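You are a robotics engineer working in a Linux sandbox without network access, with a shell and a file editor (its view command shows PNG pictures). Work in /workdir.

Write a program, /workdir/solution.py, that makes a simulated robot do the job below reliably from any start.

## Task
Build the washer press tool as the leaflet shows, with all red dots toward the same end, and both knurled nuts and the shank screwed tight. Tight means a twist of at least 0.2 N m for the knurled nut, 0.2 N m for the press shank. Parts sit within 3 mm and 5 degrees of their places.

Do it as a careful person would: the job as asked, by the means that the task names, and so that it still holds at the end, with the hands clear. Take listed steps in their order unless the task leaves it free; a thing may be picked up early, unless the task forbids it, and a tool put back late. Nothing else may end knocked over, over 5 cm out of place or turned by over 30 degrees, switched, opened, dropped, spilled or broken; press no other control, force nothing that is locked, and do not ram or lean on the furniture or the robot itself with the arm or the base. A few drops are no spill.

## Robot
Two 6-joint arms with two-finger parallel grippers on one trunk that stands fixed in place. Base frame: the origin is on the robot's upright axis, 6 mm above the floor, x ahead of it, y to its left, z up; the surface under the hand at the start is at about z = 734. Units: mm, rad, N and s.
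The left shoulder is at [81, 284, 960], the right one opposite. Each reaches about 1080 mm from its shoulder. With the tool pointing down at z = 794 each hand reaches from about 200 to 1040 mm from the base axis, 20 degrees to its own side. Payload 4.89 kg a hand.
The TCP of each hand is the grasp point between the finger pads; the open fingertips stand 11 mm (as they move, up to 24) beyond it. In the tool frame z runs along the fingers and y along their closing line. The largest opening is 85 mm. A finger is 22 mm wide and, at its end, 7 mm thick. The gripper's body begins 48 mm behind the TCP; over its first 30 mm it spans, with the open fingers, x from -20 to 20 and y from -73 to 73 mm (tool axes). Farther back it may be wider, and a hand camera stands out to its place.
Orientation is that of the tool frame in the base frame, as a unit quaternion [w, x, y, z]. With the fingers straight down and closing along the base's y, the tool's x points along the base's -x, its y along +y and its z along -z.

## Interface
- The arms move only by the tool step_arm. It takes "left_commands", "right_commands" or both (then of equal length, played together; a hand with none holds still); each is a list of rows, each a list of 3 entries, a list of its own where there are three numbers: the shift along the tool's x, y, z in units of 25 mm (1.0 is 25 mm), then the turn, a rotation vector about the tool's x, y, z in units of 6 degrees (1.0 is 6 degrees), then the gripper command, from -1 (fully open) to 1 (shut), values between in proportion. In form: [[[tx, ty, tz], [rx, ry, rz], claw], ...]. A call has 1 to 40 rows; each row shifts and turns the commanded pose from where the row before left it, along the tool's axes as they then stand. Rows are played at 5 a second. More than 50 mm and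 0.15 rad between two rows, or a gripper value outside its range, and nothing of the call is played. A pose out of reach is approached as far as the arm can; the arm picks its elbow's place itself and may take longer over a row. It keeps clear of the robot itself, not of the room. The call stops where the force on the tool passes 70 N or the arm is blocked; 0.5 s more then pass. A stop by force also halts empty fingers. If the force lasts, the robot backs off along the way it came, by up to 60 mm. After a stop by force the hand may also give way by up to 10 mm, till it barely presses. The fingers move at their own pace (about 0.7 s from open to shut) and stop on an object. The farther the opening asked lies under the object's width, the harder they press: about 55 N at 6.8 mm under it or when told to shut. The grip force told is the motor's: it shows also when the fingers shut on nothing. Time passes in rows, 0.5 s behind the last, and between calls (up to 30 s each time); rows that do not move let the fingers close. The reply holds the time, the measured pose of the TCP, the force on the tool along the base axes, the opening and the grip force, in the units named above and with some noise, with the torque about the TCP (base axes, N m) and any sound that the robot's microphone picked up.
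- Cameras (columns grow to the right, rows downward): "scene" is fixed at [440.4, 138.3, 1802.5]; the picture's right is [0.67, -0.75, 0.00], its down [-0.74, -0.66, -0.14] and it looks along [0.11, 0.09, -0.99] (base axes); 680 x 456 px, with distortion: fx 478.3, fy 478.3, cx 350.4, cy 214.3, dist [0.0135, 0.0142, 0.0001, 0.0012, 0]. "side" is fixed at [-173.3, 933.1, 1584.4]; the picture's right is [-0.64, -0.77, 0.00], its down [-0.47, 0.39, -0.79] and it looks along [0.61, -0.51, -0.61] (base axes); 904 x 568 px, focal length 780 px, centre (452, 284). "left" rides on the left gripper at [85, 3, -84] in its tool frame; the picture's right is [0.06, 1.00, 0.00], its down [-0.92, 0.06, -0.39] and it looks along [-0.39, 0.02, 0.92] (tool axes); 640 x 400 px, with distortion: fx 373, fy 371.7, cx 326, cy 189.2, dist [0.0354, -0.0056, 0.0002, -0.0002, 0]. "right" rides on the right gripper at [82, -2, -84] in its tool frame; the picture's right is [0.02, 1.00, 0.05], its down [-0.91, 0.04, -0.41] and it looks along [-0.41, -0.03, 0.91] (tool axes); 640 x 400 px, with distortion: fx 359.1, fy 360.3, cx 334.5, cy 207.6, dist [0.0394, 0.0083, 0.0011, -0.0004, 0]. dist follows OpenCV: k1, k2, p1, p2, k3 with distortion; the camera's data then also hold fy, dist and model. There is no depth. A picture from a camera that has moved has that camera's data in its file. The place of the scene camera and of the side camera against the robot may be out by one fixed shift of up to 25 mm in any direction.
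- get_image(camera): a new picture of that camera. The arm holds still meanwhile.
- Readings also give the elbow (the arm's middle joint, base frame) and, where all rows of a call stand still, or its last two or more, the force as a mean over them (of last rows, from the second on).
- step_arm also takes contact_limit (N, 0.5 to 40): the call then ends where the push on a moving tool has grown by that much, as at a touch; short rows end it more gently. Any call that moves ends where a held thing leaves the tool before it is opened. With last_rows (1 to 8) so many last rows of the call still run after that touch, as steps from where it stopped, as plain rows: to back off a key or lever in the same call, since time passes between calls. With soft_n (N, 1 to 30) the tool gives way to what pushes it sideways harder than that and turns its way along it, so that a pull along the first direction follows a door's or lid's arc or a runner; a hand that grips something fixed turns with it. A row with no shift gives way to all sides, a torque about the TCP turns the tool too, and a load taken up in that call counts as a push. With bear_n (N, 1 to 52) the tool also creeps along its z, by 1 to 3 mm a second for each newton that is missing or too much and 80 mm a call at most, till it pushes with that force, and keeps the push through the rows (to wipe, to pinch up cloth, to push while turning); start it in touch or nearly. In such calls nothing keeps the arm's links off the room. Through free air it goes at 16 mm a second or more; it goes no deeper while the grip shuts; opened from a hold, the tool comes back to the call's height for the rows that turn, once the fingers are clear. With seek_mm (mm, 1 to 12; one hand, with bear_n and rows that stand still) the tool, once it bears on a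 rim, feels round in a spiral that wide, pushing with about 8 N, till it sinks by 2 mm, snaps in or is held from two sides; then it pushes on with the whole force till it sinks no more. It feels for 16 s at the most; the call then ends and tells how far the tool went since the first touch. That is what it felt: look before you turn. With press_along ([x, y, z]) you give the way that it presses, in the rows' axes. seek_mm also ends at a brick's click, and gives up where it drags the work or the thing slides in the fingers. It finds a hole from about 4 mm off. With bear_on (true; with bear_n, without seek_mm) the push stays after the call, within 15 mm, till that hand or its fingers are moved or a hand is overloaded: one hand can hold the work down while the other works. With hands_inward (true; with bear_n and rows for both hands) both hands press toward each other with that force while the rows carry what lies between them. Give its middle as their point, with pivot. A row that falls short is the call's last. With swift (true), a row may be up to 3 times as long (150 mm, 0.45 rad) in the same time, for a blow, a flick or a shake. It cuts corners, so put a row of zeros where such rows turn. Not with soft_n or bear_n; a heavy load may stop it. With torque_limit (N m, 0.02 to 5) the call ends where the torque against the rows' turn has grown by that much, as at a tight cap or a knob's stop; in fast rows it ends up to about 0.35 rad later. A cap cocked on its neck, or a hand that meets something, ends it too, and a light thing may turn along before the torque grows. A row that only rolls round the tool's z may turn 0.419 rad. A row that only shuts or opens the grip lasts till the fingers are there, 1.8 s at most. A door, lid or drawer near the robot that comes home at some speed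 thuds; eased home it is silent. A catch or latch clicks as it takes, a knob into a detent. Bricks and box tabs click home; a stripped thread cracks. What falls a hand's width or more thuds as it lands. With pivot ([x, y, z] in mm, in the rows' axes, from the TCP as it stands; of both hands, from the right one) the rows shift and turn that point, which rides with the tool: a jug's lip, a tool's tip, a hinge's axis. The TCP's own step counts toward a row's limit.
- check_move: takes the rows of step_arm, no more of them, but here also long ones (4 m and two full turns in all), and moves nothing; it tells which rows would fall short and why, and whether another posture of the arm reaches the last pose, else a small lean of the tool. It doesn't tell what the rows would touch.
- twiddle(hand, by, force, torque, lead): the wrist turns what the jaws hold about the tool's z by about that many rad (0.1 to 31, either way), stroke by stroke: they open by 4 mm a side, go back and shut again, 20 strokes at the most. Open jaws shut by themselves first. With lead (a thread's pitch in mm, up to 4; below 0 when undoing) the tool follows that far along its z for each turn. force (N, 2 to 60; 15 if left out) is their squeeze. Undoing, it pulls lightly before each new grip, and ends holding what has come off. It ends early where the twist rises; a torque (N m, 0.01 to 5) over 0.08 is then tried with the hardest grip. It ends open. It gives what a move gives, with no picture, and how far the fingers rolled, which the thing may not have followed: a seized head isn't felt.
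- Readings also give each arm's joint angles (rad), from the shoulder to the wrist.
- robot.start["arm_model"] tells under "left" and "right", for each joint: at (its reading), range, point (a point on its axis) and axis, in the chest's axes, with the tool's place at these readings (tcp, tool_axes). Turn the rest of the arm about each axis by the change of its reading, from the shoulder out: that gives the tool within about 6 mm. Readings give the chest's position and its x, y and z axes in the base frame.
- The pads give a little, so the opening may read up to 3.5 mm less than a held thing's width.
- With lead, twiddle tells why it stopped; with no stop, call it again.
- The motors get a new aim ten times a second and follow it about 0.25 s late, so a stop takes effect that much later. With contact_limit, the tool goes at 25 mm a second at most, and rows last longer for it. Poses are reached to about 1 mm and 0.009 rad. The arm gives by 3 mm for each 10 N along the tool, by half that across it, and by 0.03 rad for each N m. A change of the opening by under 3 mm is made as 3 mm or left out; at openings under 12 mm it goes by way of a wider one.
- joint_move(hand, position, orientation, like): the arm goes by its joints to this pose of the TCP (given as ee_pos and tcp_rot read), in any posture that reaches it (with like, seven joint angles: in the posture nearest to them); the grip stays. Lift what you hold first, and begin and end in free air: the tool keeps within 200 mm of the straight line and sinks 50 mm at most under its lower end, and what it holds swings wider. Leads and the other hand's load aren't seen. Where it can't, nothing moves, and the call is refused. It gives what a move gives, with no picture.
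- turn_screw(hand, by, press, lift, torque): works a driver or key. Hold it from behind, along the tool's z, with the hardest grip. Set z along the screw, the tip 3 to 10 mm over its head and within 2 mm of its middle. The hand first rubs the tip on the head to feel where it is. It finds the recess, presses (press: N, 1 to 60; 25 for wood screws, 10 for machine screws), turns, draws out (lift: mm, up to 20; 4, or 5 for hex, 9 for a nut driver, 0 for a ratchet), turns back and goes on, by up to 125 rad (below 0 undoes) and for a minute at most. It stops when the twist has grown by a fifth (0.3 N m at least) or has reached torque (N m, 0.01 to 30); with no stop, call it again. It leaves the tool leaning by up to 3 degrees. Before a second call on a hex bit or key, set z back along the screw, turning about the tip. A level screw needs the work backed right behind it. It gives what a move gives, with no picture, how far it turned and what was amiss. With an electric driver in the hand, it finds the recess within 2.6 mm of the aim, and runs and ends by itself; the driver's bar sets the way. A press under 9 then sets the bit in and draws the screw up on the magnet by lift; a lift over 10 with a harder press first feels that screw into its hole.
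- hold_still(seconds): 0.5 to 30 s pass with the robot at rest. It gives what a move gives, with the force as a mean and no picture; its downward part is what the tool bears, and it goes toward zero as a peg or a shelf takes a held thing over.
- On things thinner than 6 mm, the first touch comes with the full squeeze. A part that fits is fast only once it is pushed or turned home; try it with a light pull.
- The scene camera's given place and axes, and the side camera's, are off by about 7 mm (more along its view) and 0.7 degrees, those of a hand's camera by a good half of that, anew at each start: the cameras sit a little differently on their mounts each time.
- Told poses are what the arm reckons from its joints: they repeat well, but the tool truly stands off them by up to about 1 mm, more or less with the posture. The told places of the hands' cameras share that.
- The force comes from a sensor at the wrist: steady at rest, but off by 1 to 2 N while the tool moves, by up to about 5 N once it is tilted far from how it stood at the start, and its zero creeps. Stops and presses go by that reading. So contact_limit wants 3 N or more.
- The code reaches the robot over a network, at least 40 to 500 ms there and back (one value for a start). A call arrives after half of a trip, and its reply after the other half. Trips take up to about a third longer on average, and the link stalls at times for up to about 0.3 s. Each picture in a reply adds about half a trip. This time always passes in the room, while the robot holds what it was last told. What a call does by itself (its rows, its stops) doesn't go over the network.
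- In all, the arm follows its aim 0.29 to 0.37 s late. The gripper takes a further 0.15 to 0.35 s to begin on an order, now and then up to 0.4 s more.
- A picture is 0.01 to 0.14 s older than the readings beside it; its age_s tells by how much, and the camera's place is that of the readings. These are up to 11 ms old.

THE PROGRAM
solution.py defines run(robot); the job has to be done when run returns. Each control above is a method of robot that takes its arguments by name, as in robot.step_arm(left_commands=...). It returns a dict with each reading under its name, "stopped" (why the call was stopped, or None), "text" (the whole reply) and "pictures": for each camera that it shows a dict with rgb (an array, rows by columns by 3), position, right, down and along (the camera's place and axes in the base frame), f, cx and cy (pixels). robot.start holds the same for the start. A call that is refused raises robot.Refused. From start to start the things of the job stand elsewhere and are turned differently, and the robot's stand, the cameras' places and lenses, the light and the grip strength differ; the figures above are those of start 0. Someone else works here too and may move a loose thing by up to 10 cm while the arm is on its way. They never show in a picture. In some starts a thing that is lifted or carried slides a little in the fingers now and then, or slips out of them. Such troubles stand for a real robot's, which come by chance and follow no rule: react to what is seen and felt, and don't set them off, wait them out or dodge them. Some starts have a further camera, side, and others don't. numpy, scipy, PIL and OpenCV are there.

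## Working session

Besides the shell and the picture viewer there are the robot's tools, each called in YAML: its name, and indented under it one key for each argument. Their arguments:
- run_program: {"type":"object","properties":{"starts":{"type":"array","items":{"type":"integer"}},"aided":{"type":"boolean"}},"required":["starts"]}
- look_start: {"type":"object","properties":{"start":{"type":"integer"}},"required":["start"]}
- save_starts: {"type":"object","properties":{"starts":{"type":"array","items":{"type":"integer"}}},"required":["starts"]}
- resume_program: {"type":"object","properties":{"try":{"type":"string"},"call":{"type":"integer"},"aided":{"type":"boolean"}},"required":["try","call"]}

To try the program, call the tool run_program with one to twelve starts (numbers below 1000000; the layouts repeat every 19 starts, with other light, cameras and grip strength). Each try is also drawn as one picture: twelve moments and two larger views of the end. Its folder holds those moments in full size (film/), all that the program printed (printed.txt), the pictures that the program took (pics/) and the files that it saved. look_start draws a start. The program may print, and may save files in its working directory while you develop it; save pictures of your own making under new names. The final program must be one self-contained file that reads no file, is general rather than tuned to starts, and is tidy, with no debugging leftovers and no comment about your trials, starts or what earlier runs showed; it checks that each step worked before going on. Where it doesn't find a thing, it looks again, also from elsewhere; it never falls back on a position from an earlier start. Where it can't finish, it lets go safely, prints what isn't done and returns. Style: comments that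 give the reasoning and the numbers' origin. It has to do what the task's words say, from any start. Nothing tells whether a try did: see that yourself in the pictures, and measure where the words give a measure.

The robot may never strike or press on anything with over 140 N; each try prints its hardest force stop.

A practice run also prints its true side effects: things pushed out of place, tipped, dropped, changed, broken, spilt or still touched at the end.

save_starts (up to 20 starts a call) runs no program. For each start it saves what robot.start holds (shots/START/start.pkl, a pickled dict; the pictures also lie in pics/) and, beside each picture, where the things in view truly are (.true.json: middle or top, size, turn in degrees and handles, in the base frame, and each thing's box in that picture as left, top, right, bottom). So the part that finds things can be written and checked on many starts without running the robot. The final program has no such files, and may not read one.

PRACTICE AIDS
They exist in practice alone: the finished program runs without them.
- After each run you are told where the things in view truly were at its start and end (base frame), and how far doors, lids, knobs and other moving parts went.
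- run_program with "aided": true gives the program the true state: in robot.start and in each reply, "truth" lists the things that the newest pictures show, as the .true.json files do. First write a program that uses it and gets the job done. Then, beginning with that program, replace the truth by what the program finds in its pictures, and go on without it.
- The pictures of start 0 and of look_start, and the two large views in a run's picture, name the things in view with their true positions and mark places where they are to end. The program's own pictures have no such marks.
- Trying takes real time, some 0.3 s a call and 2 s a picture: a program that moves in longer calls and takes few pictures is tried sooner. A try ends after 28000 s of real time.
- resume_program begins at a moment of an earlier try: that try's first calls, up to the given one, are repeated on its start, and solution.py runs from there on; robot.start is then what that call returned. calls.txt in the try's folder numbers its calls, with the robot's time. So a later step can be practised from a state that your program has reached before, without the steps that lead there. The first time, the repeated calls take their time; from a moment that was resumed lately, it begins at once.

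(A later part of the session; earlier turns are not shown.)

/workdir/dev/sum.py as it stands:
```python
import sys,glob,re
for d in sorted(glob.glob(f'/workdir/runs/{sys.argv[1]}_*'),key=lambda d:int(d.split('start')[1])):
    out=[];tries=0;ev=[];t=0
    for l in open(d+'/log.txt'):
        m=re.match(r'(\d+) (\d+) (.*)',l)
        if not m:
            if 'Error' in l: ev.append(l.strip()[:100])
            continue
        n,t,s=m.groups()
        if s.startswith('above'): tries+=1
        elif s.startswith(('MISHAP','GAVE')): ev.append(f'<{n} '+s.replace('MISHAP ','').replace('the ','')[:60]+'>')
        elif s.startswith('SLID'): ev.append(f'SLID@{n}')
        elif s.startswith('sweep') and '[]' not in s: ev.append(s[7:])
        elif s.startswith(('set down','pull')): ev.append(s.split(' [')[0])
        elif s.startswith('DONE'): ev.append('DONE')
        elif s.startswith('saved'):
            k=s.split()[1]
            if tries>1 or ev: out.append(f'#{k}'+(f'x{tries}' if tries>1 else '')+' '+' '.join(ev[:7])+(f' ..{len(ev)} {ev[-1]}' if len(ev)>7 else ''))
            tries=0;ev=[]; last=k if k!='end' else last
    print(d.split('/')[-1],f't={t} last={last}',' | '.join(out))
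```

```bash
cd /workdir && cat src/80_job.py
```

```text
# ---------------------------------------------------------------------------
# The job
# ---------------------------------------------------------------------------

# The leaflet's steps 2 to 13: each part's place on the bolster, the height of its underside
# where it first meets what it goes into or over, and how far short of home the fingers must let go.
Seat = namedtuple("Seat", "kind x y z entry short")
SEATS = [*(Seat("dowel", *p, 10, 22, 0) for p in DOWELS),
         Seat("die plate", 0, 0, 22, 60, 0),
         Seat("large ring", 18, 0, 22, 36, 7.5), Seat("small ring", -18, 0, 22, 36, 7.5),
         *(Seat("strip guide", 0, y, 36, 60, 0) for y in (20, -20)),
         Seat("stripper plate", 0, 0, 44, 60, 0),
         *(Seat("nut", *p, 54, 62, 0) for p in STUDS),
         *(Seat("pillar", *p, 4, 22, 0) for p in PILLARS),
         *(Seat("spring", *p, 22, 114, 0) for p in PILLARS),
         Seat("punch plate", 0, 0, 82, 114, 0),
         Seat("large punch", 18, 0, 45, 100, 4.5), Seat("small punch", -18, 0, 45, 100, 4.5),
         Seat("backing plate", 0, 0, 100, 124, 0),
         Seat("shank", 0, 0, 116, 124, 0)]
LEADS = {"nut": 1.25, "shank": 1.5}  # the pitches of M8 and M10
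TORQUE = 0.35  # N m; well over the 0.2 asked for, and about what the pads can pass on
# Where to aim on each try, along and across the hand. The chamfers catch about a mm, and the camera
# on the hand judges less well along its own line of sight.
AIMS = [(0, 0), (0, 0), (1, 0), (-1, 0), (0, 1), (0, -1), (2, 0), (-2, 0)]


class Job(Handler):
    def __init__(self, robot):
        super().__init__(robot)
        self.faults = []  # what is amiss, to be told at the end

    def build(self):
        self.survey()
        for seat in SEATS:
            self.mount(seat)

    def mount(self, seat):
        """Get one part into its seat, beginning anew from what is seen whenever something goes wrong."""
        world, trouble = self.world, f"the {seat.kind} could not be taken as its seat needs"
        self.tried, self.sweeps_left = [], 2
        for _ in range(12):
            try:
                self.free_hands()
                if seat not in world.built:
                    self.advance(seat)
                if seat in world.built:
                    return self.inspect(seat)
            except (Mishap, self.robot.Refused) as mishap:
                trouble = str(mishap)
                note("MISHAP", trouble)
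        raise Mishap(trouble)

    def advance(self, seat):
        world = self.world
        if not world.built or seat.kind in LEADS:
            # The TCP stands up to 45 mm above the end of a thread.
            self.bring_near([world.scale * np.array([s.x, s.y, s.entry + 45]) for s in SEATS
                             if s.kind in LEADS and (s == seat or not world.built)])
        things = self.search(seat.kind)
        things = list(filter(world.on_bolster, things)) or things  # one that fell there is in the way
        plan = self.take(things, partial(self.plan_seat, seat))
        if plan:
            self.insert(plan, seat)
        else:
            self.make_ready(min(things, key=lambda t: norm(t.centre - world.bolster.centre)))

    def plan_seat(self, seat, planner, thing):
        """A plan that ends with the red dot toward the bolster's. A pin held aslant may be let go early."""
        shape, way = thing.shape, seat.entry - seat.z
        spins = np.radians(np.arange(0, 360, 10 if shape.round else 180 if shape.dot is None else 360))
        for short in [seat.short] + [0.65 * way] * (shape.round and seat.kind not in LEADS):
            goals = [self.world.home(seat) @ pose(self.world.scale * short * Z, rot(a * Z)) for a in spins]
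            plan = planner.transfer(thing, goals, self.world.scale * (way - short) + 12, square=seat.kind in LEADS)
            if plan:
                return plan
        return None

    def insert(self, plan, seat):
        """Bring the held part over its seat, measure both in one picture, lower it and let go."""
        arm, world = plan.arm, self.world
        entry = world.scale * (seat.entry - seat.z)
        short = arm.load.at(plan.goal).centre[2] - arm.load.at(world.home(seat)).centre[2]
        fitting = inv(world.home(seat)) @ shifted(plan.goal, -short * Z)

        def above(gap):
            return shifted(world.home(seat) @ fitting, (entry + gap) * Z) @ inv(arm.load.T)

        self.travel(arm, arm.within_reach(above(20)))
        for along, across in AIMS:
            if not world.track_bolster(self.look_past_load(arm)):
                self.regain_bolster()
                self.travel(arm, arm.within_reach(above(20)))
                world.track_bolster(self.look_past_load(arm))
            if seat.kind in LEADS and (norm(arm.load.T[:2, 3]) > 1.8 or norm(arm.load.axis[:2]) > 0.04):
                raise Mishap(f"the {seat.kind} sits askew in the fingers")
            sideways = arm.T[:3, 1]
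            arm.settle(shifted(above(4), along * np.cross(sideways, Z) + across * sideways))
            if self.lower(arm, seat, entry, short):
                break
            if arm.feel(above(10), 5, 15) and arm.holding:  # it is in far enough to stick
                break
        else:
            raise Mishap(f"the {seat.kind} did not go into its seat")
        stuck = self.height(arm.held, seat) > short + 2
        if seat.kind in LEADS:
            self.screw(arm, seat)
        world.built[seat] = arm.load.at(world.home(seat) @ fitting)
        self.release(arm, world.built[seat])
        if seat.kind == "dowel" or stuck and seat.kind not in LEADS:
            self.press(seat)

    def look_past_load(self, arm):
        """Pictures of the bolster under a held part; from both sides, if less than 30 cm of its edges show."""
        views, here = [self.check_load(arm)], arm.aim
        if len(views[0].outline(self.world.bolster, self.world.things)[0]) * self.world.bolster.shape.spacing < 300:
            for side in (-50, 50):
                arm.move(arm.within_reach(shifted(here, side * self.world.bolster.T[:3, 1])))
                views.append(self.check_load(arm))
            arm.move(here)
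        return views

    def height(self, thing, seat):
        return thing.centre[2] - thing.at(self.world.home(seat)).centre[2]

    def lower(self, arm, seat, entry, short):
        """Lower the held part, slowly through the entry. Returns whether it got to where it may be let go."""
        def down_to(height, step, limit):
            return arm.feel(shifted(arm.aim, (height - self.height(arm.held, seat)) * Z), step, limit)

        free = arm.force
        note("above", local(self.world.home(seat), arm.held.T[:3, 3]), "entry", entry, free)
        if seat.kind in LEADS:
            return down_to(0, 1, 4) and self.catch_thread(arm, free)
        for height, step, limit in ((max(entry - 6, short), 1, 6), (short - 1.5, 4, 10)):
            if down_to(height, step, limit) and self.height(arm.held, seat) > short + 1.5:
                note("touch", local(self.world.home(seat), arm.held.T[:3, 3]))
                arm.push(14)  # the pads slip from about 24 N on
                note("pushed", local(self.world.home(seat), arm.held.T[:3, 3]), arm.held.axis[:2] * 57.3, arm.force - free)
                if arm.load.shape.round and entry - 4 < self.height(arm.held, seat):
                    arm.wiggle(12)
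                    note("wiggled", local(self.world.home(seat), arm.held.T[:3, 3]), arm.held.axis[:2] * 57.3, arm.force - free)
                arm.relax(free)
                if self.height(arm.held, seat) > height + 1:
                    break
        if not arm.holding:
            raise Mishap(f"the {seat.kind} slipped out of the fingers")
        note("end", local(self.world.home(seat), arm.held.T[:3, 3]), arm.force - free)
        return self.height(arm.held, seat) < (entry - 2 if arm.load.shape.round else short + 3)

    @staticmethod
    def catch_thread(arm, free):
        """Give the part a third of a turn under a light push. Returns whether it then holds against a light pull."""
        rolls = np.linspace(0, min(2.2, 2.8 - arm.wrist(arm.T)[2]), 8)
        arm.play([arm.aim @ pose(axes=rot(roll * Z)) for roll in rolls], bear_n=6)
        caught = arm.feel(shifted(arm.aim, 9 * Z), 1, 7 + max(0, (arm.force - free)[2]))
        note("caught", caught, arm.force - free)
        arm.relax(free)
        return caught and arm.holding

    def screw(self, arm, seat):
        """Run the part down its thread until the twist is there. If that comes early, it sits cocked: undo it."""
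        def twiddle(by, **options):
            reply = self.robot.twiddle(hand=arm.side, by=by, lead=float(np.copysign(lead, by)), **options)
            arm.read(reply)
            arm.aim, arm.opening = arm.T, arm.width
            note("twiddled", local(self.world.home(seat), arm.held.T[:3, 3]), arm.held.axis[:2] * 57.3, arm.width, way_left)
            return reply

        lead, squeeze, way_left = LEADS[seat.kind], arm.opening, self.height(arm.held, seat)
        for _ in range(6):
            reply = twiddle(31, torque=TORQUE)
            way_left -= reply.get("fingers rolled", 0) / (2 * np.pi) * lead
            stopped = reply["stopped"] or ""
            slipped_at = re.search(r"([\d.]+) N m", stopped)
            if "torque asked" in stopped or slipped_at and float(slipped_at[1]) > 0.26:
                break
            # The tool follows the thread only about half of the way, and would lose the knurl.
            arm.move(shifted(arm.aim, (max(way_left, 0) - self.height(arm.held, seat)) * Z))
        else:
            self.faults.append(f"the {seat.kind} could not be screwed tight")
        if way_left > 3:
            twiddle(-31)
            arm.grip(squeeze)
            raise Mishap(f"the {seat.kind} did not run down its thread")

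    def press(self, seat):
        """Push a part home with the fingertips, which straddle the pillar or stud that stands through it."""
        thing, entry = self.world.built[seat], self.world.scale * (seat.entry - seat.z)
        opening = {"spring": 19, "punch plate": 16, "backing plate": 16}.get(seat.kind, 0)
        top = apply(self.world.home(seat), (thing.shape.size[2] if thing.shape.round else thing.shape.boxes[0, 3]) * Z)
        arm, tool = self.planner(thing).touch(top, opening, entry + 10)
        if arm is None:
            return
        self.travel(arm, shifted(tool, (entry + 15) * Z))
        arm.grip(opening)
        if arm.feel(shifted(tool, -4 * Z), 3, 4):
            for _ in range(7):
                note("press", (arm.T - tool)[:3, 3])
                before = arm.T[2, 3]
                arm.push(52 if thing.shape.round else 30)
                if arm.T[2, 3] < tool[2, 3] or arm.T[2, 3] > before - 0.2:
                    break
        note("pressed", (arm.T - tool)[:3, 3], arm.force)
        arm.move(arm.within_reach(shifted(arm.aim, 40 * Z)), step=10)

    def inspect(self, seat):
        """See that a part is home, and press it if it stands high. One that stays out counts as loose again."""
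        world, thing = self.world, self.world.built[seat]
        for presses_left in (2, 1, 0):
            arm = min(self.arms, key=lambda a: norm(a.T[:3, 3] - thing.centre))
            views = self.two_looks(arm, thing.centre, arm.T)
            if not world.track_bolster(views):
                self.regain_bolster()
                views = self.two_looks(arm, thing.centre, arm.T)
            lifts = np.arange(0, world.scale * (seat.entry - seat.z) + 2, 3)
            # A round part's seat keeps it upright, and too little of it shows to tell a tilt.
            seen, quality = world.measure([thing.at(shifted(thing.T, lift * Z)) for lift in lifts], views,
                                          world.besides(thing), UPRIGHT if thing.shape.round else LOOSE)
            off = seen.centre - thing.centre
            note("SEATED", seat.kind, off, np.degrees(rotvec(seen.T @ inv(thing.T))), quality)
            there, last = quality > POOR_MATCH and norm(off[:2]) < 3, seat.kind in LEADS or not presses_left
            if there and off[2] < (2.5 if last else 1.6):  # 3 mm are allowed, and the cameras err by up to 1
                return
            if last or not there:
                break
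            self.press(seat)
        del world.built[seat]
        thing.T = seen.T
        world.update(thing, views)
        raise Mishap(f"the {seat.kind} is not in its seat")

    def withdraw(self):
        """Put down whatever is held and take both hands out of the way."""
        for _ in range(3):
            with suppress(Mishap, self.robot.Refused):
                self.free_hands()
                for arm in self.arms:
                    self.park(arm)
                return


def run(robot):
    job = Job(robot)
    try:
        job.build()
    except (Mishap, robot.Refused) as mishap:
        left = [seat.kind for seat in SEATS if job.world is None or seat not in job.world.built]
        job.faults += [str(mishap), f"not in place: {', '.join(left) or 'nothing'}"]
    finally:
        job.withdraw()
    print(f"Not finished: {'; '.join(job.faults)}." if job.faults else "The washer press tool is built.")
```

```bash
cd /workdir && cat src/75_handle.py
```

```text
# ---------------------------------------------------------------------------
# Taking things and putting them down
# ---------------------------------------------------------------------------

# One picture tells depth poorly, so each fit of a held thing keeps one coordinate. Just gripped, it is still
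# at the height that was measured before. Later it may have sagged, or swung about the closing line.
GRIPPED = np.array([2, 2, 0.02, 0.01, 0.005, 0.01])
SAGGED = np.array([0.02, 1, 3, 0.01, 0.01, 0.01])
SWUNG = np.array([1, 1, 5, 0.01, 0.2, 0.01])


class Handler(Scout):
    def __init__(self, robot):
        super().__init__(robot)
        self.tried = []  # the grasps that were tried for the present step; others go first

    def planner(self, *without, arms=None):
        things = [t for t in self.world.things if t not in without]
        return Planner(arms or self.arms, Terrain(things, self.world.level), self.world.scale, self.tried)

    def take(self, things, plan_for):
        """Take the thing with the best plan, after measuring it closely. Returns the plan, if there is one."""
        world = self.world
        plans = [(plan_for(self.planner(thing), thing), thing) for thing in things]
        plan, thing = min((p for p in plans if p[0]), key=lambda p: p[0].cost, default=(None, None))
        if plan is None:
            return None
        arm = plan.arm
        if not world.update(thing, self.two_looks(arm, thing.centre, plan.tool)):
            raise Mishap(f"the {thing.kind} is no longer where it was")
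        plan = plan_for(self.planner(thing, arms=[arm]), thing)
        if plan is None:
            return None
        note("take", thing.kind, arm.side, "cost", plan.cost, "at", thing.centre, "tilt", np.degrees(np.arccos(min(1, thing.axis[2]))), "lean", np.degrees(np.arccos(min(1, -plan.tool[2, 2]))))
        self.clasp(plan, thing)
        world.things.remove(thing)
        arm.load = thing.at(inv(arm.T) @ thing.T)
        arm.load.T, arm.load_match = self.fit_load(arm, arm.look(), arm.load.T, GRIPPED)
        arm.first_hold = arm.load.T
        note("load", arm.load.T[:3, 3], (arm.held.T - thing.T)[:3, 3] @ arm.T[:3, :3], arm.load_match)
        # The heaviest part weighs under 12 N; a harder pull means that something hangs on.
        if arm.feel(arm.within_reach(shifted(arm.aim, 30 * Z)), 5, 25):
            if arm.holding:
                self.release(arm)
            raise Mishap(f"the {thing.kind} did not come along")
        return plan

    def clasp(self, plan, thing):
        """Close the fingers on a thing, after a last look from just above it."""
        arm, tool, closing = plan.arm, plan.tool, plan.tool[:3, 1]
        self.tried.append(tool)
        arm.opening = opening_for(plan.width)
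        above = shifted(tool, 30 * unit(Z - closing * closing[2]))
        self.travel(arm, above)
        arm.settle(above)
        view, others = arm.look(), self.world.besides(thing)
        seen = fit(thing, [view], others)
        note("last look", seen.centre - thing.centre, match(seen, [view], others))
        if match(seen, [view], others) < 0.7 * POOR_MATCH or norm(seen.centre - thing.centre) > 2.5:
            raise Mishap(f"the {thing.kind} has moved")
        if arm.feel(tool, 5, 6) and norm((arm.T - tool)[:3, 3]) > 1.5:
            raise Mishap(f"the fingers met something beside the {thing.kind}")
        arm.grip(plan.width - 8)  # the full squeeze needs 6.8 mm
        note("gripped", arm.width - plan.width, arm.force)
        if not (arm.holding and -4.5 < arm.width - plan.width < 2.5):
            raise Mishap(f"the fingers closed to {arm.width:.0f} mm, which is not the {thing.kind}'s width")

    def fit_load(self, arm, view, start, sigma, reaches=CLOSE):
        """The held thing's pose in the tool frame, fitted from this start, and its match."""
        closing = arm.T[:3, 1]
        ahead = unit(np.cross(Z, closing))
        pads = pose(apply(arm.T, 15 * Z), np.c_[ahead, closing, np.cross(ahead, closing)])
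        seen = fit(arm.load.at(arm.T @ start), [view], self.world.things, reaches, sigma, pads)
        return inv(arm.T) @ seen.T, match(seen, [view], self.world.things)

    def check_load(self, arm):
        """Measure how the thing sits in the fingers now. Returns the picture."""
        if not arm.holding:
            raise Mishap(f"the {arm.load.kind} slipped out of the fingers")
        view = arm.look()
        T, quality = self.fit_load(arm, view, arm.first_hold, SAGGED)
        note("load now", arm.load.at(T).centre - arm.load.at(arm.first_hold).centre, np.degrees(rotvec(T @ inv(arm.first_hold)))[1], quality)
        if quality > 0.85 * arm.load_match and norm((T - arm.first_hold)[:3, 3]) < 1.6:
            T = self.fit_load(arm, view, arm.first_hold, GRIPPED)[0]
        else:
            starts = [shifted(turned(arm.first_hold, pitch * Y, 15 * Z), (x, 0, z))
                      for x, z, pitch in product((-5, 0, 5), (-5, 0, 5, 10), (-0.4, -0.2, 0, 0.2, 0.4))]
            sags = [shifted(arm.first_hold, z * arm.T[2, :3]) for z in range(-15, 10, 3)]
            for sigma, tries, luck in ((SAGGED, sags, 0.06), (SWUNG, starts, 0.13)):  # luck: what freedom alone gains
                best = max((self.fit_load(arm, view, start, sigma, (10,) + CLOSE) for start in tries), key=lambda f: f[1])
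                note("load far", arm.load.at(best[0]).centre - arm.load.at(arm.first_hold).centre, np.degrees(rotvec(best[0] @ inv(arm.first_hold)))[1], best[1])
                if best[1] > quality + luck:
                    T, quality = best
                    note("SLID")
        arm.load.T = T
        view.hands.append(arm.held)
        return view

    def release(self, arm, thing=None):
        self.world.things.append(thing or arm.held)
        arm.load = None
        arm.grip(opening_for(arm.width))
        arm.move(arm.within_reach(shifted(arm.aim, 35 * Z)), step=10)

    def set_down(self, arm, goal):
        self.travel(arm, shifted(goal @ inv(arm.load.T), 25 * Z))
        self.check_load(arm)
        tool = goal @ inv(arm.load.T)
        arm.move(shifted(tool, 20 * Z), step=10)
        if not arm.feel(shifted(tool, 5 * Z), 5, 6):
            arm.feel(shifted(tool, -12 * Z), 1, 4)
        note("set down", arm.load.kind, arm.held.centre, (arm.T - tool)[:3, 3])
        thing = arm.held
        self.release(arm, thing)
        if 0.1 < abs(thing.axis[2]) < 0.99 or thing.outline[:, 2].min() > self.world.level + 3:  # it topples or drops
            self.world.forget(thing)

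    def free_hands(self):
        """After a mishap: note what was dropped, put down what is still held, and open the fingers."""
        for arm in self.arms:
            if arm.load and not arm.holding:
                self.world.lost.append(arm.held.centre)
                arm.load = None
            if arm.load:
                planner = self.planner()
                goals = (planner.leave(arm, rests) for rests in self.world.rests_aside(arm.held, self.arms))
                goal = next((G for G in goals if G is not None), None)
                if goal is None:
                    arm.feel(shifted(arm.aim, -200 * Z), 5, 6)
                    self.release(arm)
                else:
                    self.set_down(arm, goal)
            elif arm.opening < arm.width - 1:
                arm.grip(opening_for(arm.width))

    def move_aside(self, thing):
        """Put a thing on free bench, as nearly upright as it can be turned."""
        for goals in self.world.rests_aside(thing, self.arms):
            plan = self.take([thing], lambda planner, t: planner.transfer(t, goals, 30))
            if plan:
                self.set_down(plan.arm, plan.goal)
                return True
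        return False

    def make_ready(self, thing):
        """Bring a thing one step nearer to being taken as its seat needs: move it, or else a neighbour."""
        if self.move_aside(thing):
            return
        *_, goals = self.world.rests_aside(thing, self.arms)
        near = sorted((t for t in self.world.loose() if t is not thing), key=lambda t: t.distance(thing.centre))[:4]
        for group in [[t] for t in near] + [near]:
            if self.planner(thing, *group).transfer(thing, goals, 30) and any(self.move_aside(t) for t in group):
                return
        self.world.forget(thing)  # perhaps it was misjudged
        raise Mishap(f"the fingers can't get at the {thing.kind}")

    def bring_near(self, threads):
        """Pull the bolster by a stud until an upright hand can work at each of these points above it."""
        world, bolster = self.world, self.world.bolster

        def strain(T):
            return max(min(arm.strain(pose(point, DOWN)) for arm in self.arms) for point in apply(T, threads))

        if strain(bolster.T) < 0.85:
            return
        arm = self.nearest_arm(bolster.centre)
        if not world.track_bolster(self.two_looks(arm, bolster.centre, pose(axes=DOWN))):
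            self.regain_bolster()
        stud, way, end, blockers = min(world.pulls(), key=lambda pull: norm(pull.way) + 60 * len(pull.blockers)
                                       + 60 * max(strain(pull.end), 0.4) + 1000 * max(strain(pull.end), 0.75)
                                       + 40 * (norm(pull.way) > 46))  # it should stay within 5 cm of its place
        note("pull", way, strain(bolster.T), strain(end), [t.kind for t in blockers])
        for thing in blockers:
            self.move_aside(thing)
        plan = self.planner(bolster).transfer(stud, [shifted(stud.T, way)], 30)
        if plan is None:
            raise Mishap("the bolster stands out of reach")
        self.clasp(plan, bolster)
        plan.arm.feel(shifted(plan.arm.aim, way), 3, 35)
        world.move_bolster(end)
        plan.arm.grip(opening_for(plan.width))
        if not world.track_bolster(self.two_looks(plan.arm, bolster.centre, plan.tool)):
            self.regain_bolster()
```

```bash
cd /workdir && cat src/50_arm.py src/65_move.py src/70_see.py
```

```text
# ---------------------------------------------------------------------------
# The arms
# ---------------------------------------------------------------------------

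class Mishap(Exception):
    """A step did not go as planned."""


def tip_reach(width):
    """How far the fingertips stand beyond the TCP: they swing on a 57.5 mm link, 11 mm open to 24 shut."""
    return np.sqrt(57.5 ** 2 - (width / 2 - 5.5) ** 2) - 33


@lru_cache(None)
def hand_shape(width):
    """The palm, and each finger's pad, carrier and two links at this opening, in the tool frame."""
    tip, y = tip_reach(width), width / 2
    boxes = [(0, 0, -145, -64, 75, 84)]
    for s in (-1, 1):
        boxes += [(0, s * (y + 3.8), tip - 38, tip, 22, 7.6),
                  (0, s * (y + 11), tip - 38, tip - 17, 16, 8),
                  (0, s * (y + 17), tip - 58, tip - 36, 28, 29),
                  (0, s * (y + 8), -80, tip - 39, 39, 14)]
    return Shape(boxes)


@lru_cache(None)
def hand_points(width, opening):
    """Points all over the room that the hand and its camera take up between two openings."""
    extras = Shape([(0, 0, -100, -48, 44, 146), (0, 0, -60, tip_reach(opening) - 54, 30, 96 + 0.6 * opening),
                    (72, 0, -125, -62, 70, 56), (-55, 0, -125, -78, 44, 56)])
    points = []
    for shape in (hand_shape(width), hand_shape(opening), extras):
        for mid, half in zip(shape.mids, shape.halves):
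            counts = np.ceil(2 * half / (2.5 if half[1] < 3.9 else 7)).astype(int) + 1
            grid = np.array(list(product(*(np.linspace(-1, 1, n) for n in counts))))
            points.append(mid + half * grid[np.abs(grid).max(1) == 1])
    return np.unique(np.vstack(points), axis=0)


# The underside of a wrist joint's housing, with 15 mm to spare.
WRIST = 75 * np.array([rot(a * Z) @ rot(b * Y) @ -Z for a in np.arange(0, 6.2, 0.2) for b in np.arange(0.1, 1.6, 0.2)])


def tool_axes(yaw, lean=(0, 0, 0)):
    return rot(lean) @ rot(yaw * Z) @ DOWN


class Arm:
    """One arm with its gripper and camera. T is the measured pose and aim the commanded one."""

    def __init__(self, robot, side):
        self.robot, self.side, self.sign = robot, side, 1 if side == "left" else -1
        chest = pose(robot.start["chest position"], np.transpose(robot.start["chest axes"]))
        self.base = apply(chest, robot.start["arm_model"][side]["point"][0])
        self.camera = Camera()
        self.read(robot.start)
        self.aim, self.opening = self.T, 85
        self.load = None  # the thing in the fingers, posed in the tool frame
        self.first_hold = self.load_match = None  # its pose and its match when it was gripped

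    def read(self, reply):
        w, x, y, z = reply[self.side + "_tcp_rot"]
        self.T = pose(reply[self.side + "_ee_pos"], Rotation.from_quat([x, y, z, w]).as_matrix())
        self.force, self.torque = (np.array(reply[f"{self.side}_ft_{k}"]) for k in ("force", "torque"))
        self.width = reply[self.side + "_grip_width"]

    def wrist(self, T):
        """The arm's heading, the middles of its three wrist joints and its last joint's angle at a tool pose.

        The arm model gives 242 mm from the TCP to the wrist, then offsets of 100 and 127 mm;
        the wrist works in a plane 134 mm beside the base axis.
        """
        last = T[:3, 3] - 242 * T[:3, 2]
        out = last - self.base
        angle = heading(out) + self.sign * np.arcsin(min(1, 134.2 / norm(out[:2])))
        aside = np.array([-np.sin(angle), np.cos(angle), 0])
        ahead = unit(np.cross(T[:3, 2], aside))
        joints = np.array([last, last - 100 * ahead, last - 100 * ahead + 127 * self.sign * aside])
        return angle, joints, np.arctan2(ahead @ T[:3, 1], -ahead @ T[:3, 0])

    def body(self, T, points):
        """These points of the hand, and points on the wrist, at a tool pose."""
        return np.vstack([apply(T, points), (self.wrist(T)[1][:, None] + WRIST).reshape(-1, 3)])

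    def strain(self, T):
        """Zero for an easy pose, 1 at the limits: 806 of the arm's 817 mm, 2.9 of the last joint's 3.05 rad."""
        _, joints, roll = self.wrist(T)
        stretch = norm(joints[2] - self.base)
        return max(0, (stretch - 770) / 36, (330 - stretch) / 80, (abs(roll) - 2.3) / 0.6)

    def within_reach(self, T):
        while norm(self.wrist(T)[1][2] - self.base) > 804:
            T = shifted(T, 3 * unit((self.base - T[:3, 3]) * (1, 1, 0)))
        return T

    def line(self, start, end, step=40):
        """The rows' poses on a straight way. The hand rolls the way round that its last joint allows."""
        ends = []
        for T in (start, end):
            lean, angle = swing(-Z, T[:3, 2]), self.wrist(T)[0]
            ends.append(np.r_[T[:3, 3], lean, angle + wrap(heading(rot(-lean) @ -T[:3, 0]) - angle)])
        way = ends[1] - ends[0]
        turn = norm(way[3:6]) + abs(way[6])
        count = int(np.ceil(max(1e-6, norm(way[:3]) / step, turn / 0.14)))
        return [pose(c[:3], tool_axes(c[6], c[3:6])) for c in np.linspace(*ends, count + 1)[1:]]

    def path(self, route, step=40):
        return [T for a, b in zip(route, route[1:]) if not np.allclose(a, b) for T in self.line(a, b, step)]

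    def play(self, poses, rest=2, **options):
        """Pass through the poses and rest some rows. Returns why the call stopped, if it did."""
        poses = list(poses) + [poses[-1] if poses else self.aim] * rest
        for first in range(0, len(poses), 40):
            rows = []
            for T in poses[first:first + 40]:
                step, self.aim = inv(self.aim) @ T, T
                rows.append([(step[:3, 3] / 25).tolist(), (rotvec(step) / np.radians(6)).tolist(),
                             float(1 - 2 * self.opening / 85)])
            reply = self.robot.step_arm(**{self.side + "_commands": rows}, **options)
            self.read(reply)
            if reply["stopped"]:
                break
        if reply["stopped"] or "bear_n" in options:
            self.aim = self.T
        elif not options:
            # In free air the tool stands within about half a mm and 0.005 rad of its aim.
            turn = np.clip(rotvec(self.aim @ inv(self.T)), -0.005, 0.005)
            self.aim = pose(self.T[:3, 3] + np.clip(self.aim[:3, 3] - self.T[:3, 3], -0.6, 0.6), rot(turn) @ self.T[:3, :3])
        return reply["stopped"]

    def move(self, *goals, step=40):
        stopped = self.play(self.path((self.aim, *goals), step))
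        if not stopped and norm(self.T[:3, 3] - goals[-1][:3, 3]) > 3:
            stopped = self.play(self.line(self.aim, goals[-1], step))
        if stopped or norm(self.T[:3, 3] - goals[-1][:3, 3]) > 5:
            raise Mishap(f"the {self.side} hand did not arrive: {stopped}")

    def settle(self, goal):
        """Move to a pose as exactly as the arm can."""
        for _ in range(3):
            self.move(goal, step=20)
            if norm(self.T[:2, 3] - goal[:2, 3]) < 0.5 and norm(rotvec(self.T @ inv(goal))) < 0.007:
                break

    def feel(self, goal, step, limit):
        """Move toward a pose until the push has grown by the limit. Returns whether it did."""
        return bool(self.play(self.line(self.aim, goal, step), contact_limit=limit))

    def push(self, force):
        """Push straight down, giving way sideways: the arm bends outward under load, and a side force jams a pin."""
        self.play([], 8, bear_n=force, soft_n=1.5, press_along=(-self.T[2, :3]).tolist())

    def wiggle(self, force):
        """Push down while circling by 1.5 mm, which walks a tight pin into its hole."""
        circles = [shifted(self.aim, rot(a * Z) @ (1.5 * X)) for a in np.arange(24) * np.pi / 4]
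        self.play(circles + [self.aim], bear_n=force, press_along=(-self.T[2, :3]).tolist())

    def relax(self, free):
        """Give way until the force is back at its free reading. The arm yields 0.15 to 0.3 mm for each N."""
        for _ in range(4):
            push = self.force - free
            if norm(push) < 3:
                break
            self.play([shifted(self.aim, push * (0.15, 0.15, 0.3))])

    def grip(self, opening):
        self.opening = float(np.clip(opening, 0, 85))
        self.play([], rest=4)

    @property
    def hand(self):
        return Thing("hand", hand_shape(round(self.width)), self.T)

    @property
    def holding(self):
        return self.width > self.opening + 2.5

    @property
    def held(self):
        return self.load.at(self.T @ self.load.T)

    def look(self):
        return View(self.robot.get_image(camera=self.side)["pictures"][self.side], self.camera, [self.hand])


# ---------------------------------------------------------------------------
# Moving about
# ---------------------------------------------------------------------------

class Mover:
    """Both arms over one bench. One works while the other waits out of its way."""

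    def __init__(self, robot):
        self.robot = robot
        self.arms = [Arm(robot, side) for side in ("left", "right")]
        self.world = None

    def nearest_arm(self, spot):
        """The arm to look at a spot with; a load would be in its camera's way."""
        return min(self.arms, key=lambda arm: (arm.load is not None, norm(arm.base - spot)))

    def park(self, arm):
        """Beside its shoulder and high up, a hand is clear of the other arm and of the scene camera's view."""
        parking = pose((330, 620 * arm.sign, 1050), tool_axes(0.6 * arm.sign))
        if norm((arm.T - parking)[:3, 3]) > 20:
            self.carry(arm, parking)

    def travel(self, arm, goal):
        for other in self.arms:
            if other is not arm:
                self.park(other)
        self.carry(arm, goal)

    def carry(self, arm, goal):
        """Up, across above all that stands near the way, and down; round the leaflet if need be."""
        if self.world is None:
            return arm.move(goal)
        points = hand_points(round(arm.width), round(arm.opening))[::5]
        if arm.load:
            points = np.vstack([points, arm.load.outline])
        way = [arm.aim] + arm.line(arm.aim, goal)
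        height = self.world.top_near([T[:3, 3] for T in way], 200) + 20 - min((points @ T[2, :3]).min() for T in way)
        enough = min(15, *(self.leaflet_gap(arm, T, points) - 1 for T in (arm.aim, goal)))
        for up, back in ((0, 0), (70, 0), (70, 100), (70, 200)):
            first, last = (arm.within_reach(shifted(T, max(0, height + up - T[2, 3]) * Z)) for T in (arm.aim, goal))
            route = [first, *(shifted(T, -np.clip(T[0, 3] - 450, 0, back) * X) for T in (first, last)), last]
            if all(self.leaflet_gap(arm, T, points) > enough for T in arm.path(route)):
                break
        arm.move(*route, goal)

    def leaflet_gap(self, arm, T, points):
        return min((leaflet.distance(arm.body(T, points)).min() for leaflet in self.world.of_kind("leaflet")), default=np.inf)

    def look_at(self, arm, spot, yaw, height):
        """A picture of a spot, with the TCP this high over the bench and the tool leaning if reach demands it."""
        outward = np.cross(unit((spot - arm.base) * (1, 1, 0)), Z)
        for lean in np.arange(0, 0.9, 0.05):
            axes = tool_axes(yaw, lean * outward)
            T = pose(spot + axes[:, 2] * (self.world.level + height - spot[2]) / axes[2, 2], axes)
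            if arm.strain(T) < 0.9 and self.leaflet_gap(arm, T, hand_points(85, 85)[::10]) > 15:
                break
        else:
            return self.look_at(arm, spot + 40 * unit((600, 0, spot[2]) - spot), 0.8 * yaw, height)
        if not arm.load and arm.opening < 60:
            self.carry(arm, arm.within_reach(shifted(arm.aim, max(0, T[2, 3] - arm.T[2, 3]) * Z)))
            arm.opening = 60
        self.travel(arm, T)
        return arm.look()

    def two_looks(self, arm, spot, tool):
        """Two close pictures nearly a quarter turn apart, the second with the hand turned as in this tool pose."""
        facing = arm.wrist(pose(spot, DOWN))[0]
        roll = np.clip(wrap(heading(-tool[:3, 0]) - facing), -2.5, 2.5)
        height = max(self.world.top_near([spot], 130) - self.world.level, 45) + 45
        return [self.look_at(arm, spot, facing + r, height) for r in (roll - np.copysign(1.3, roll), roll)]


# ---------------------------------------------------------------------------
# Keeping track of where things are
# ---------------------------------------------------------------------------

ROUGH_LEVEL = 740  # the bench's stated height; only a first guess, which the cameras then correct
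SURVEY_HEIGHT = 205  # from here a picture covers 30 by 50 cm, and a dowel is still 8 pixels wide


class Scout(Mover):
    sweeps_left = 0  # how often the whole bench may still be searched for the present step

    def survey(self):
        """Calibrate the cameras on the bolster, then find the bench, the leaflet and all parts."""
        for _ in range(3):
            for arm in self.arms:
                self.park(arm)
            scene = View(self.robot.get_image(camera="scene")["pictures"]["scene"], Camera())
            rough = self.spot_bolster([scene]) or self.spot_bolster(self.overview())
            left, right = [rough and self.calibrate(arm, rough.centre) for arm in self.arms]
            if left and right and norm(left.centre - right.centre) < 6:
                break
        else:
            raise Mishap("the bolster was not found")
        # The scene camera's mount: whatever takes the bolster that it sees onto the measured one.
        seen = fit(right.at(pose(rough.T[:3, 3], right.T[:3, :3])), [scene], (), (6, 5, 4, 3, 2, 2),
                   np.array([30, 30, 30, 1e-3, 1e-3, 0.02]))
        scene.camera.mount = inv(scene.told) @ right.T @ inv(seen.T) @ scene.told
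        bench = find_bench(scene, right.T[:3, 3])
        self.world = World(bench, right, find_leaflet(scene, bench, right.T[:3, 3]))
        self.sweep()

    def overview(self):
        """Pictures of the bench's middle from well above the leaflet."""
        arm, views = self.arms[0], []
        for y in (300, 50, -200):
            arm.move(pose((480, y, ROUGH_LEVEL + 380), tool_axes(0, -0.2 * Y)))
            views.append(arm.look())
        return views

    @staticmethod
    def spot_bolster(views):
        views[0].camera.learn_mat(views)
        return find_bolster(views, (250, -800), (1200, 800), ROUGH_LEVEL)

    def calibrate(self, arm, spot):
        """The bolster as this arm's camera measures it from all sides, unless the pictures disagree."""
        views, facing = [], rot(arm.wrist(pose(spot, DOWN))[0] * Z)
        arm.camera = Camera()
        for height, yaw, *lean in ((250, 0, 0, 0), (150, 1.2, 0, 0), (140, 2.4, 0, 0), (170, 1.2, 0.4, -0.2),
                                   (170, 0, 0, -0.45), (170, -1.2, -0.4, -0.2), (140, -2.4, 0, 0), (250, -1.2, 0, 0),
                                   (130, 0, 0, 0)):
            axes = facing @ tool_axes(yaw, (*lean, 0))
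            self.travel(arm, arm.within_reach(pose(spot + axes[:, 2] * height / axes[2, 2], axes)))
            views.append(arm.look())
        arm.camera.learn_mat(views)
        bolster = find_bolster(views, spot - 200, spot + 200, ROUGH_LEVEL)
        if bolster and calibrate(bolster, views, (20, 16, 12, 8, 6, 4, 3, 3, 2, 2, 1.5)) > 0.7:
            # The scene camera errs by up to 25 mm, 7 mm and 0.7 degrees; any more, and the bolster has been moved.
            return bolster if norm((bolster.centre - spot)[:2]) < 65 else None
        return None

    def sweep(self):
        """Look over all of the bench within reach, and find everything loose on it anew."""
        world, views = self.world, []
        bench = world.bench
        front = local(bench.T, world.bolster.T[:3, 3]) * Y - bench.shape.size[0] / 2 * X
        for arm in self.arms[::-1]:
            for n, aside in enumerate((70, 210, 350, 490)):
                for depth in (40, 175, 310)[::1 - 2 * (n % 2)]:
                    spot = apply(bench.T, front + (depth, arm.sign * aside, 0))
                    views.append(self.look_at(arm, spot, heading(bench.T[:3, 0]), SURVEY_HEIGHT))
        if not world.track_bolster(best_views(views, world.bolster.centre)):
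            self.regain_bolster()
        world.start_over(views)
        note("sweep: missing", world.missing(KIT))

    def look_around(self, spot):
        """Pictures that cover where a thing can be after a move of 10 cm, or after a fall."""
        arm, spot = self.nearest_arm(spot), np.r_[spot[:2], self.world.level]
        facing = arm.wrist(pose(spot, DOWN))[0]
        return [self.look_at(arm, spot + rot(facing * Z) @ (x, y, 0), facing + roll, SURVEY_HEIGHT)
                for x, y, roll in ((-80, -80, 0), (80, -80, 0), (0, -40, 1.3), (0, 40, -1.3), (80, 80, 0), (-80, 80, 0))]

    def regain_bolster(self):
        views = self.look_around(self.world.bolster.centre)
        if not self.world.track_bolster(views, self.world.moved_bolster(views)):
            raise Mishap("the bolster is no longer in sight")

    def search_near(self, spot):
        world, views = self.world, self.look_around(spot)
        if world.bolster.distance(spot) < 150:
            world.track_bolster(views)
        for thing in world.loose():
            if norm((thing.centre - spot)[:2]) < 150:
                world.update(thing, best_views(views, thing.centre))
        world.find(PARTS, views, spot - 230, spot + 230)
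        world.lost.clear()
        note("searched near", spot, "missing", world.missing(PARTS))

    def search(self, kind):
        """The loose parts of a kind. If none is known: look closely at all that is unexplained, then at the whole bench."""
        world = self.world
        if world.lost:
            self.search_near(world.lost[0])
        for again in (False, True):
            if again and self.sweeps_left and not world.loose(kind):
                self.sweeps_left -= 1
                self.sweep()
            while world.doubts and not world.loose(kind):
                spot = world.doubts.pop(0)
                arm = self.nearest_arm(spot)
                views = [view for yaw in (-2, 2) for view in self.two_looks(arm, spot, pose(axes=tool_axes(yaw)))]
                world.find([kind], views, spot - 50, spot + 50, close=True)
                note("close look", spot, world.missing(PARTS))
        if not world.loose(kind):
            raise Mishap(f"no {kind} is in sight")
        return world.loose(kind)
```

```bash
cd /workdir && python3 dev/sum.py 015; for s in 21; do sed -n '/saved 17/,$p' runs/015_start$s/log.txt | cut -c1-220 | head -70; done
```

```text
015_start21 t=2218 last=17 #endx32 set down shank <684 shank did not go into its seat> set down shank <762 shank did not go into its seat> set down shank <856 shank did not go into its seat> set down shank ..9 RuntimeError: time cap
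015_start22 t=2346 last=17 #9 <349 fingers can't get at nut> <365 fingers can't get at nut> set down nut <402 nut is no longer where it was> | #17 <638 backing plate has moved> <643 backing plate is no longer where it was> | #endx33 set down shank <788 shank did not go into its seat> set down shank <875 shank did not go into its seat> set down shank <955 shank did not go into its seat> set down shank ..11 RuntimeError: time cap
015_start26 t=1922 last=17 #2x2  | #12 <466 spring is no longer where it was> | #endx16 set down shank set down shank <764 shank did not go into its seat> set down shank <856 shank did not go into its seat> <857 left hand did not arrive: stopped in row 10 (left hand): for> <858 left hand did not arrive: stopped in row 6 (left hand): forc> ..14 <864 GAVE UP left hand did not arrive: stopped in row 6 (left han>
015_start27 t=3459 last=17 #0 pull <133 left hand did not arrive: stopped in row 8 (left hand): held> pull | #1 <207 fingers can't get at dowel> <223 fingers can't get at dowel> <239 fingers can't get at dowel> set down dowel <275 fingers can't get at dowel> <291 fingers can't get at dowel> <303 fingers can't get at dowel> ..9 <327 fingers can't get at dowel> | #2 <393 left hand did not arrive: stopped in row 7 (left hand): held> missing ['die plate'] <555 no die plate is in sight> set down die plate set down die plate set down die plate set down die plate ..10 SLID@728 | #7 <854 stripper plate is no longer where it was> | #9x2 set down nut <963 nut sits askew in fingers> set down nut SLID@990 | #16x3 <1228 small punch is not in its seat> <1228 fingers can't get at small punch> <1252 fingers can't get at small punch> <1284 left hand did not arrive: stopped in row 5 (left hand): held> set down small punch <1325 small punch has moved> <1337 fingers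 closed to 0 mm, which is not small punch's width> ..8 <1338 left hand did not arrive: stopped in row 3 (left hand): held> | #endx8 set down shank <1502 shank did not go into its seat> <1503 left hand did not arrive: stopped in row 10 (left hand): for> <1504 left hand did not arrive: stopped in row 6 (left hand): forc> <1505 left hand did not arrive: stopped in row 6 (left hand): forc> <1506 left hand did not arrive: stopped in row 5 (left hand): forc> <1507 left hand did not arrive: stopped in row 6 (left hand): forc> ..13 <1512 GAVE UP left hand did not arrive: stopped in row 6 (left han>
015_start28 t=1882 last=17 #end set down shank set down shank <670 right hand did not arrive: None> <671 right hand did not arrive: stopped in row 10 (right hand): f> set down shank <694 right hand did not arrive: None> set down shank ..22 set down shank
015_start29 t=2216 last=17 #3 <213 right hand did not arrive: stopped in row 4 (right hand): he> set down large ring | #12 <514 right hand did not arrive: stopped in row 8 (right hand): he> | #15 <619 right hand did not arrive: stopped in row 8 (right hand): he> | #endx24 set down shank set down shank <825 shank did not go into its seat> set down shank <935 shank did not go into its seat> set down shank <1031 shank did not go into its seat> ..15 <1038 GAVE UP left hand did not arrive: stopped in row 6 (left han>
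015_start32 t=1734 last=8 #2 <177 left hand did not arrive: stopped in row 7 (left hand): held> | #7 <329 left hand did not arrive: stopped in row 5 (left hand): held> | #8 <384 nut sits askew in fingers> set down nut <407 left hand did not arrive: stopped in row 7 (left hand): held> <437 right hand did not arrive: stopped in row 16 (right hand): h> | #end <584 nut is no longer where it was> <606 fingers met something beside nut> <611 nut is no longer where it was> missing ['nut'] <772 no nut is in sight> <772 no nut is in sight> <772 no nut is in sight> ..14 <772 GAVE UP no nut is in sight>
015_start33 t=2226 last=17 #endx36 set down shank <690 shank did not go into its seat> set down shank <783 shank did not go into its seat> set down shank <889 shank did not go into its seat> set down shank ..11 RuntimeError: time cap
015_start34 t=1770 last=8 #3 <203 large ring has moved> <208 large ring is no longer where it was> | #end <394 right hand did not arrive: stopped in row 19 (right hand): h> set down spring set down pillar <470 fingers closed to 14 mm, which is not nut's width> <475 nut is no longer where it was> <596 fingers closed to 14 mm, which is not nut's width> <601 nut is no longer where it was> ..14 <762 GAVE UP no nut is in sight>
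015_start35 t=1781 last=18 #0 pull | #7 SLID@312 | #9 set down nut | #11 SLID@447 | #18x2 set down shank SLID@669 | #end DONE
015_start36 t=2851 last=14 #0 pull | #8 set down nut | #9 set down pillar set down nut | #14 set down punch plate | #endx29 <717 large punch is not in its seat> <817 large punch did not go into its seat> set down large punch <901 large punch is not in its seat> SLID@923 SLID@934 <998 large punch did not go into its seat> ..21 RuntimeError: time cap
015_start37 t=2645 last=17 #endx80 SLID@597 set down shank <680 shank did not go into its seat> SLID@682 set down shank <743 shank did not go into its seat> set down shank ..25 set down shank
588 1357 saved 17 cpu 66.87 wall min 37.15
593 1371 measure shank [-0.22  0.29  0.52] [0.67 0.33 0.67 0.33 0.3  0.24 0.18 0.51 0.47]
593 1371 take shank right cost 8.12 at [ 668.35 -447.64  767.03] tilt 90.44 lean 30.0
596 1376 last look [ 0.18 -1.33 -0.41] 0.54
598 1381 gripped -0.54 [-2.9 -1.7  1.6]
599 1381 load [-17.93   0.3   30.01] [ 0.83  0.52 -0.45] 0.5
602 1391 load now [-0.69 -0.72  0.4 ] 0.37 0.6
605 1397 set down shank [608.91 -74.28 765.31] [0.01 0.12 1.12]
612 1410 measure shank [-0.73 -0.44 -2.26] [0.58 0.48]
612 1410 take shank right cost 0.01 at [608.17 -74.73 763.05] tilt 0.0 lean 0.0
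616 1415 last look [0.45 0.47 0.02] 0.47
618 1420 gripped -0.14 [-1.6 -1.7  0.7]
619 1420 load [-0.39 -0.05 40.51] [-0.39  0.01  0.  ] 0.41
622 1425 load now [0.01 0.14 0.71] 0.1 0.46
622 1425 bolster [ 0.23 -0.39 -0.1 ] 0.14 0.74
625 1430 above [ 0.45 -0.07 12.14] entry 8.24 [-1.3 -1.3 -1.2]
628 1438 caught False [ -0.9  -0.2 -10. ]
632 1445 load now [-0.   -0.04  0.56] -0.12 0.47
632 1445 bolster [ 0.12  0.12 -0.12] -0.01 0.72
635 1449 above [ 0.33  0.11 12.76] entry 8.24 [ -1.4  -0.9 -10.2]
638 1458 caught False [-0.6 -0.8 -0.7]
640 1462 load now [-0.01  0.13  0.3 ] -0.11 0.46
640 1462 bolster [-0.18 -0.01  0.23] 0.01 0.72
641 1464 above [-0.04  0.92 11.03] entry 8.24 [ -2.   -1.  -10.6]
644 1472 caught False [-0.1 -0.2 -0.5]
646 1477 load now [-0.01  0.18  0.3 ] -0.19 0.46
646 1477 bolster [ 0.23  0.06 -0.13] -0.0 0.73
649 1481 above [ 0.02 -0.76 11.76] entry 8.24 [ -0.9  -1.1 -10.5]
652 1490 caught False [ 0.8 -0.4 -0.4]
654 1494 load now [-0.   -0.2   0.11] -0.05 0.46
654 1494 bolster [-0.05 -0.22  0.09] 0.01 0.73
657 1498 above [-0.37 -1.36 12.38] entry 8.24 [ -0.5  -1.6 -10.6]
660 1507 caught False [-0.2 -0.2 -0.3]
662 1511 load now [-0.   -0.26  0.37] -0.07 0.46
662 1511 bolster [ 0.04 -0.02 -0.09] 0.01 0.72
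663 1513 above [ 0.44  0.3  10.57] entry 8.24 [ -1.8  -0.9 -10.8]
666 1521 caught False [-0.3  0.1  0. ]
668 1526 load now [-0.01  0.26  0.27] -0.2 0.45
668 1526 bolster [-0.2   0.39  0.18] -0.02 0.72
671 1530 above [ 0.55  1.94 12.49] entry 8.24 [-2.4 -1.6 -5.1]
674 1538 caught False [ 0.9 -0.1 -5.5]
677 1544 load now [-0.    0.16 -0.19] -0.0 0.44
677 1544 bolster [ 0.07 -0.26 -0.22] -0.01 0.73
680 1548 above [ 0.76 -1.36 12.7 ] entry 8.24 [  0.3   0.1 -10.5]
683 1557 caught False [-0.2  0.7 -1.3]
684 1561 MISHAP the shank did not go into its seat
686 1564 load now [ 0.   -0.05  0.73] 0.09 0.49
689 1570 set down shank [ 603.04 -100.22  763.04] [-0.87 -0.81 -1.12]
696 1584 measure shank [ 0.08 -0.01  0.02] [0.61 0.51]
696 1584 take shank right cost 0.01 at [ 603.12 -100.23  763.06] tilt 0.0 lean 0.0
699 1588 last look [ 0.06 -0.12  0.04] 0.47
701 1593 gripped -0.54 [-1.4 -2.  -0.5]
702 1593 load [ 0.49  0.16 40.69] [-0.19  0.33 -0.  ] 0.4
705 1598 load now [-0.   -0.11  0.36] -0.01 0.44
705 1598 bolster [-0.1  -0.09  0.18] 0.03 0.71
706 1600 above [-0.06 -0.2  11.44] entry 8.24 [-1.  -1.6 -1.5]
709 1608 caught False [-0.3 -0.7 -9.9]
713 1615 load now [-0.01 -0.02  0.17] -0.25 0.46
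713 1615 bolster [-0.15  0.14 -0.03] -0.01 0.7
714 1616 above [-0.23  0.09 12.67] entry 8.24 [ -1.2  -1.6 -10.5]
717 1625 caught False [-0.6  0.1 -0.8]
719 1630 load now [ 0.   -0.14 -0.59] -0.01 0.44
719 1630 bolster [ 0.29  0.02 -0.2 ] 0.02 0.71
720 1631 above [-0.2   0.69 10.67] entry 8.24 [ -1.5  -2.1 -10.7]
723 1640 caught False [-0.5 -0.5 -1. ]
725 1644 load now [-0.01  0.02  0.11] -0.22 0.44
725 1644 bolster [-0.15 -0.15  0.11] -0.02 0.72
728 1648 above [ 0.04 -0.47 11.56] entry 8.24 [ -0.7  -1.1 -11.1]
731 1657 caught False [-0.5 -0.9 -0.3]
733 1661 load now [ 0.   -0.11  0.09] 0.01 0.46
```

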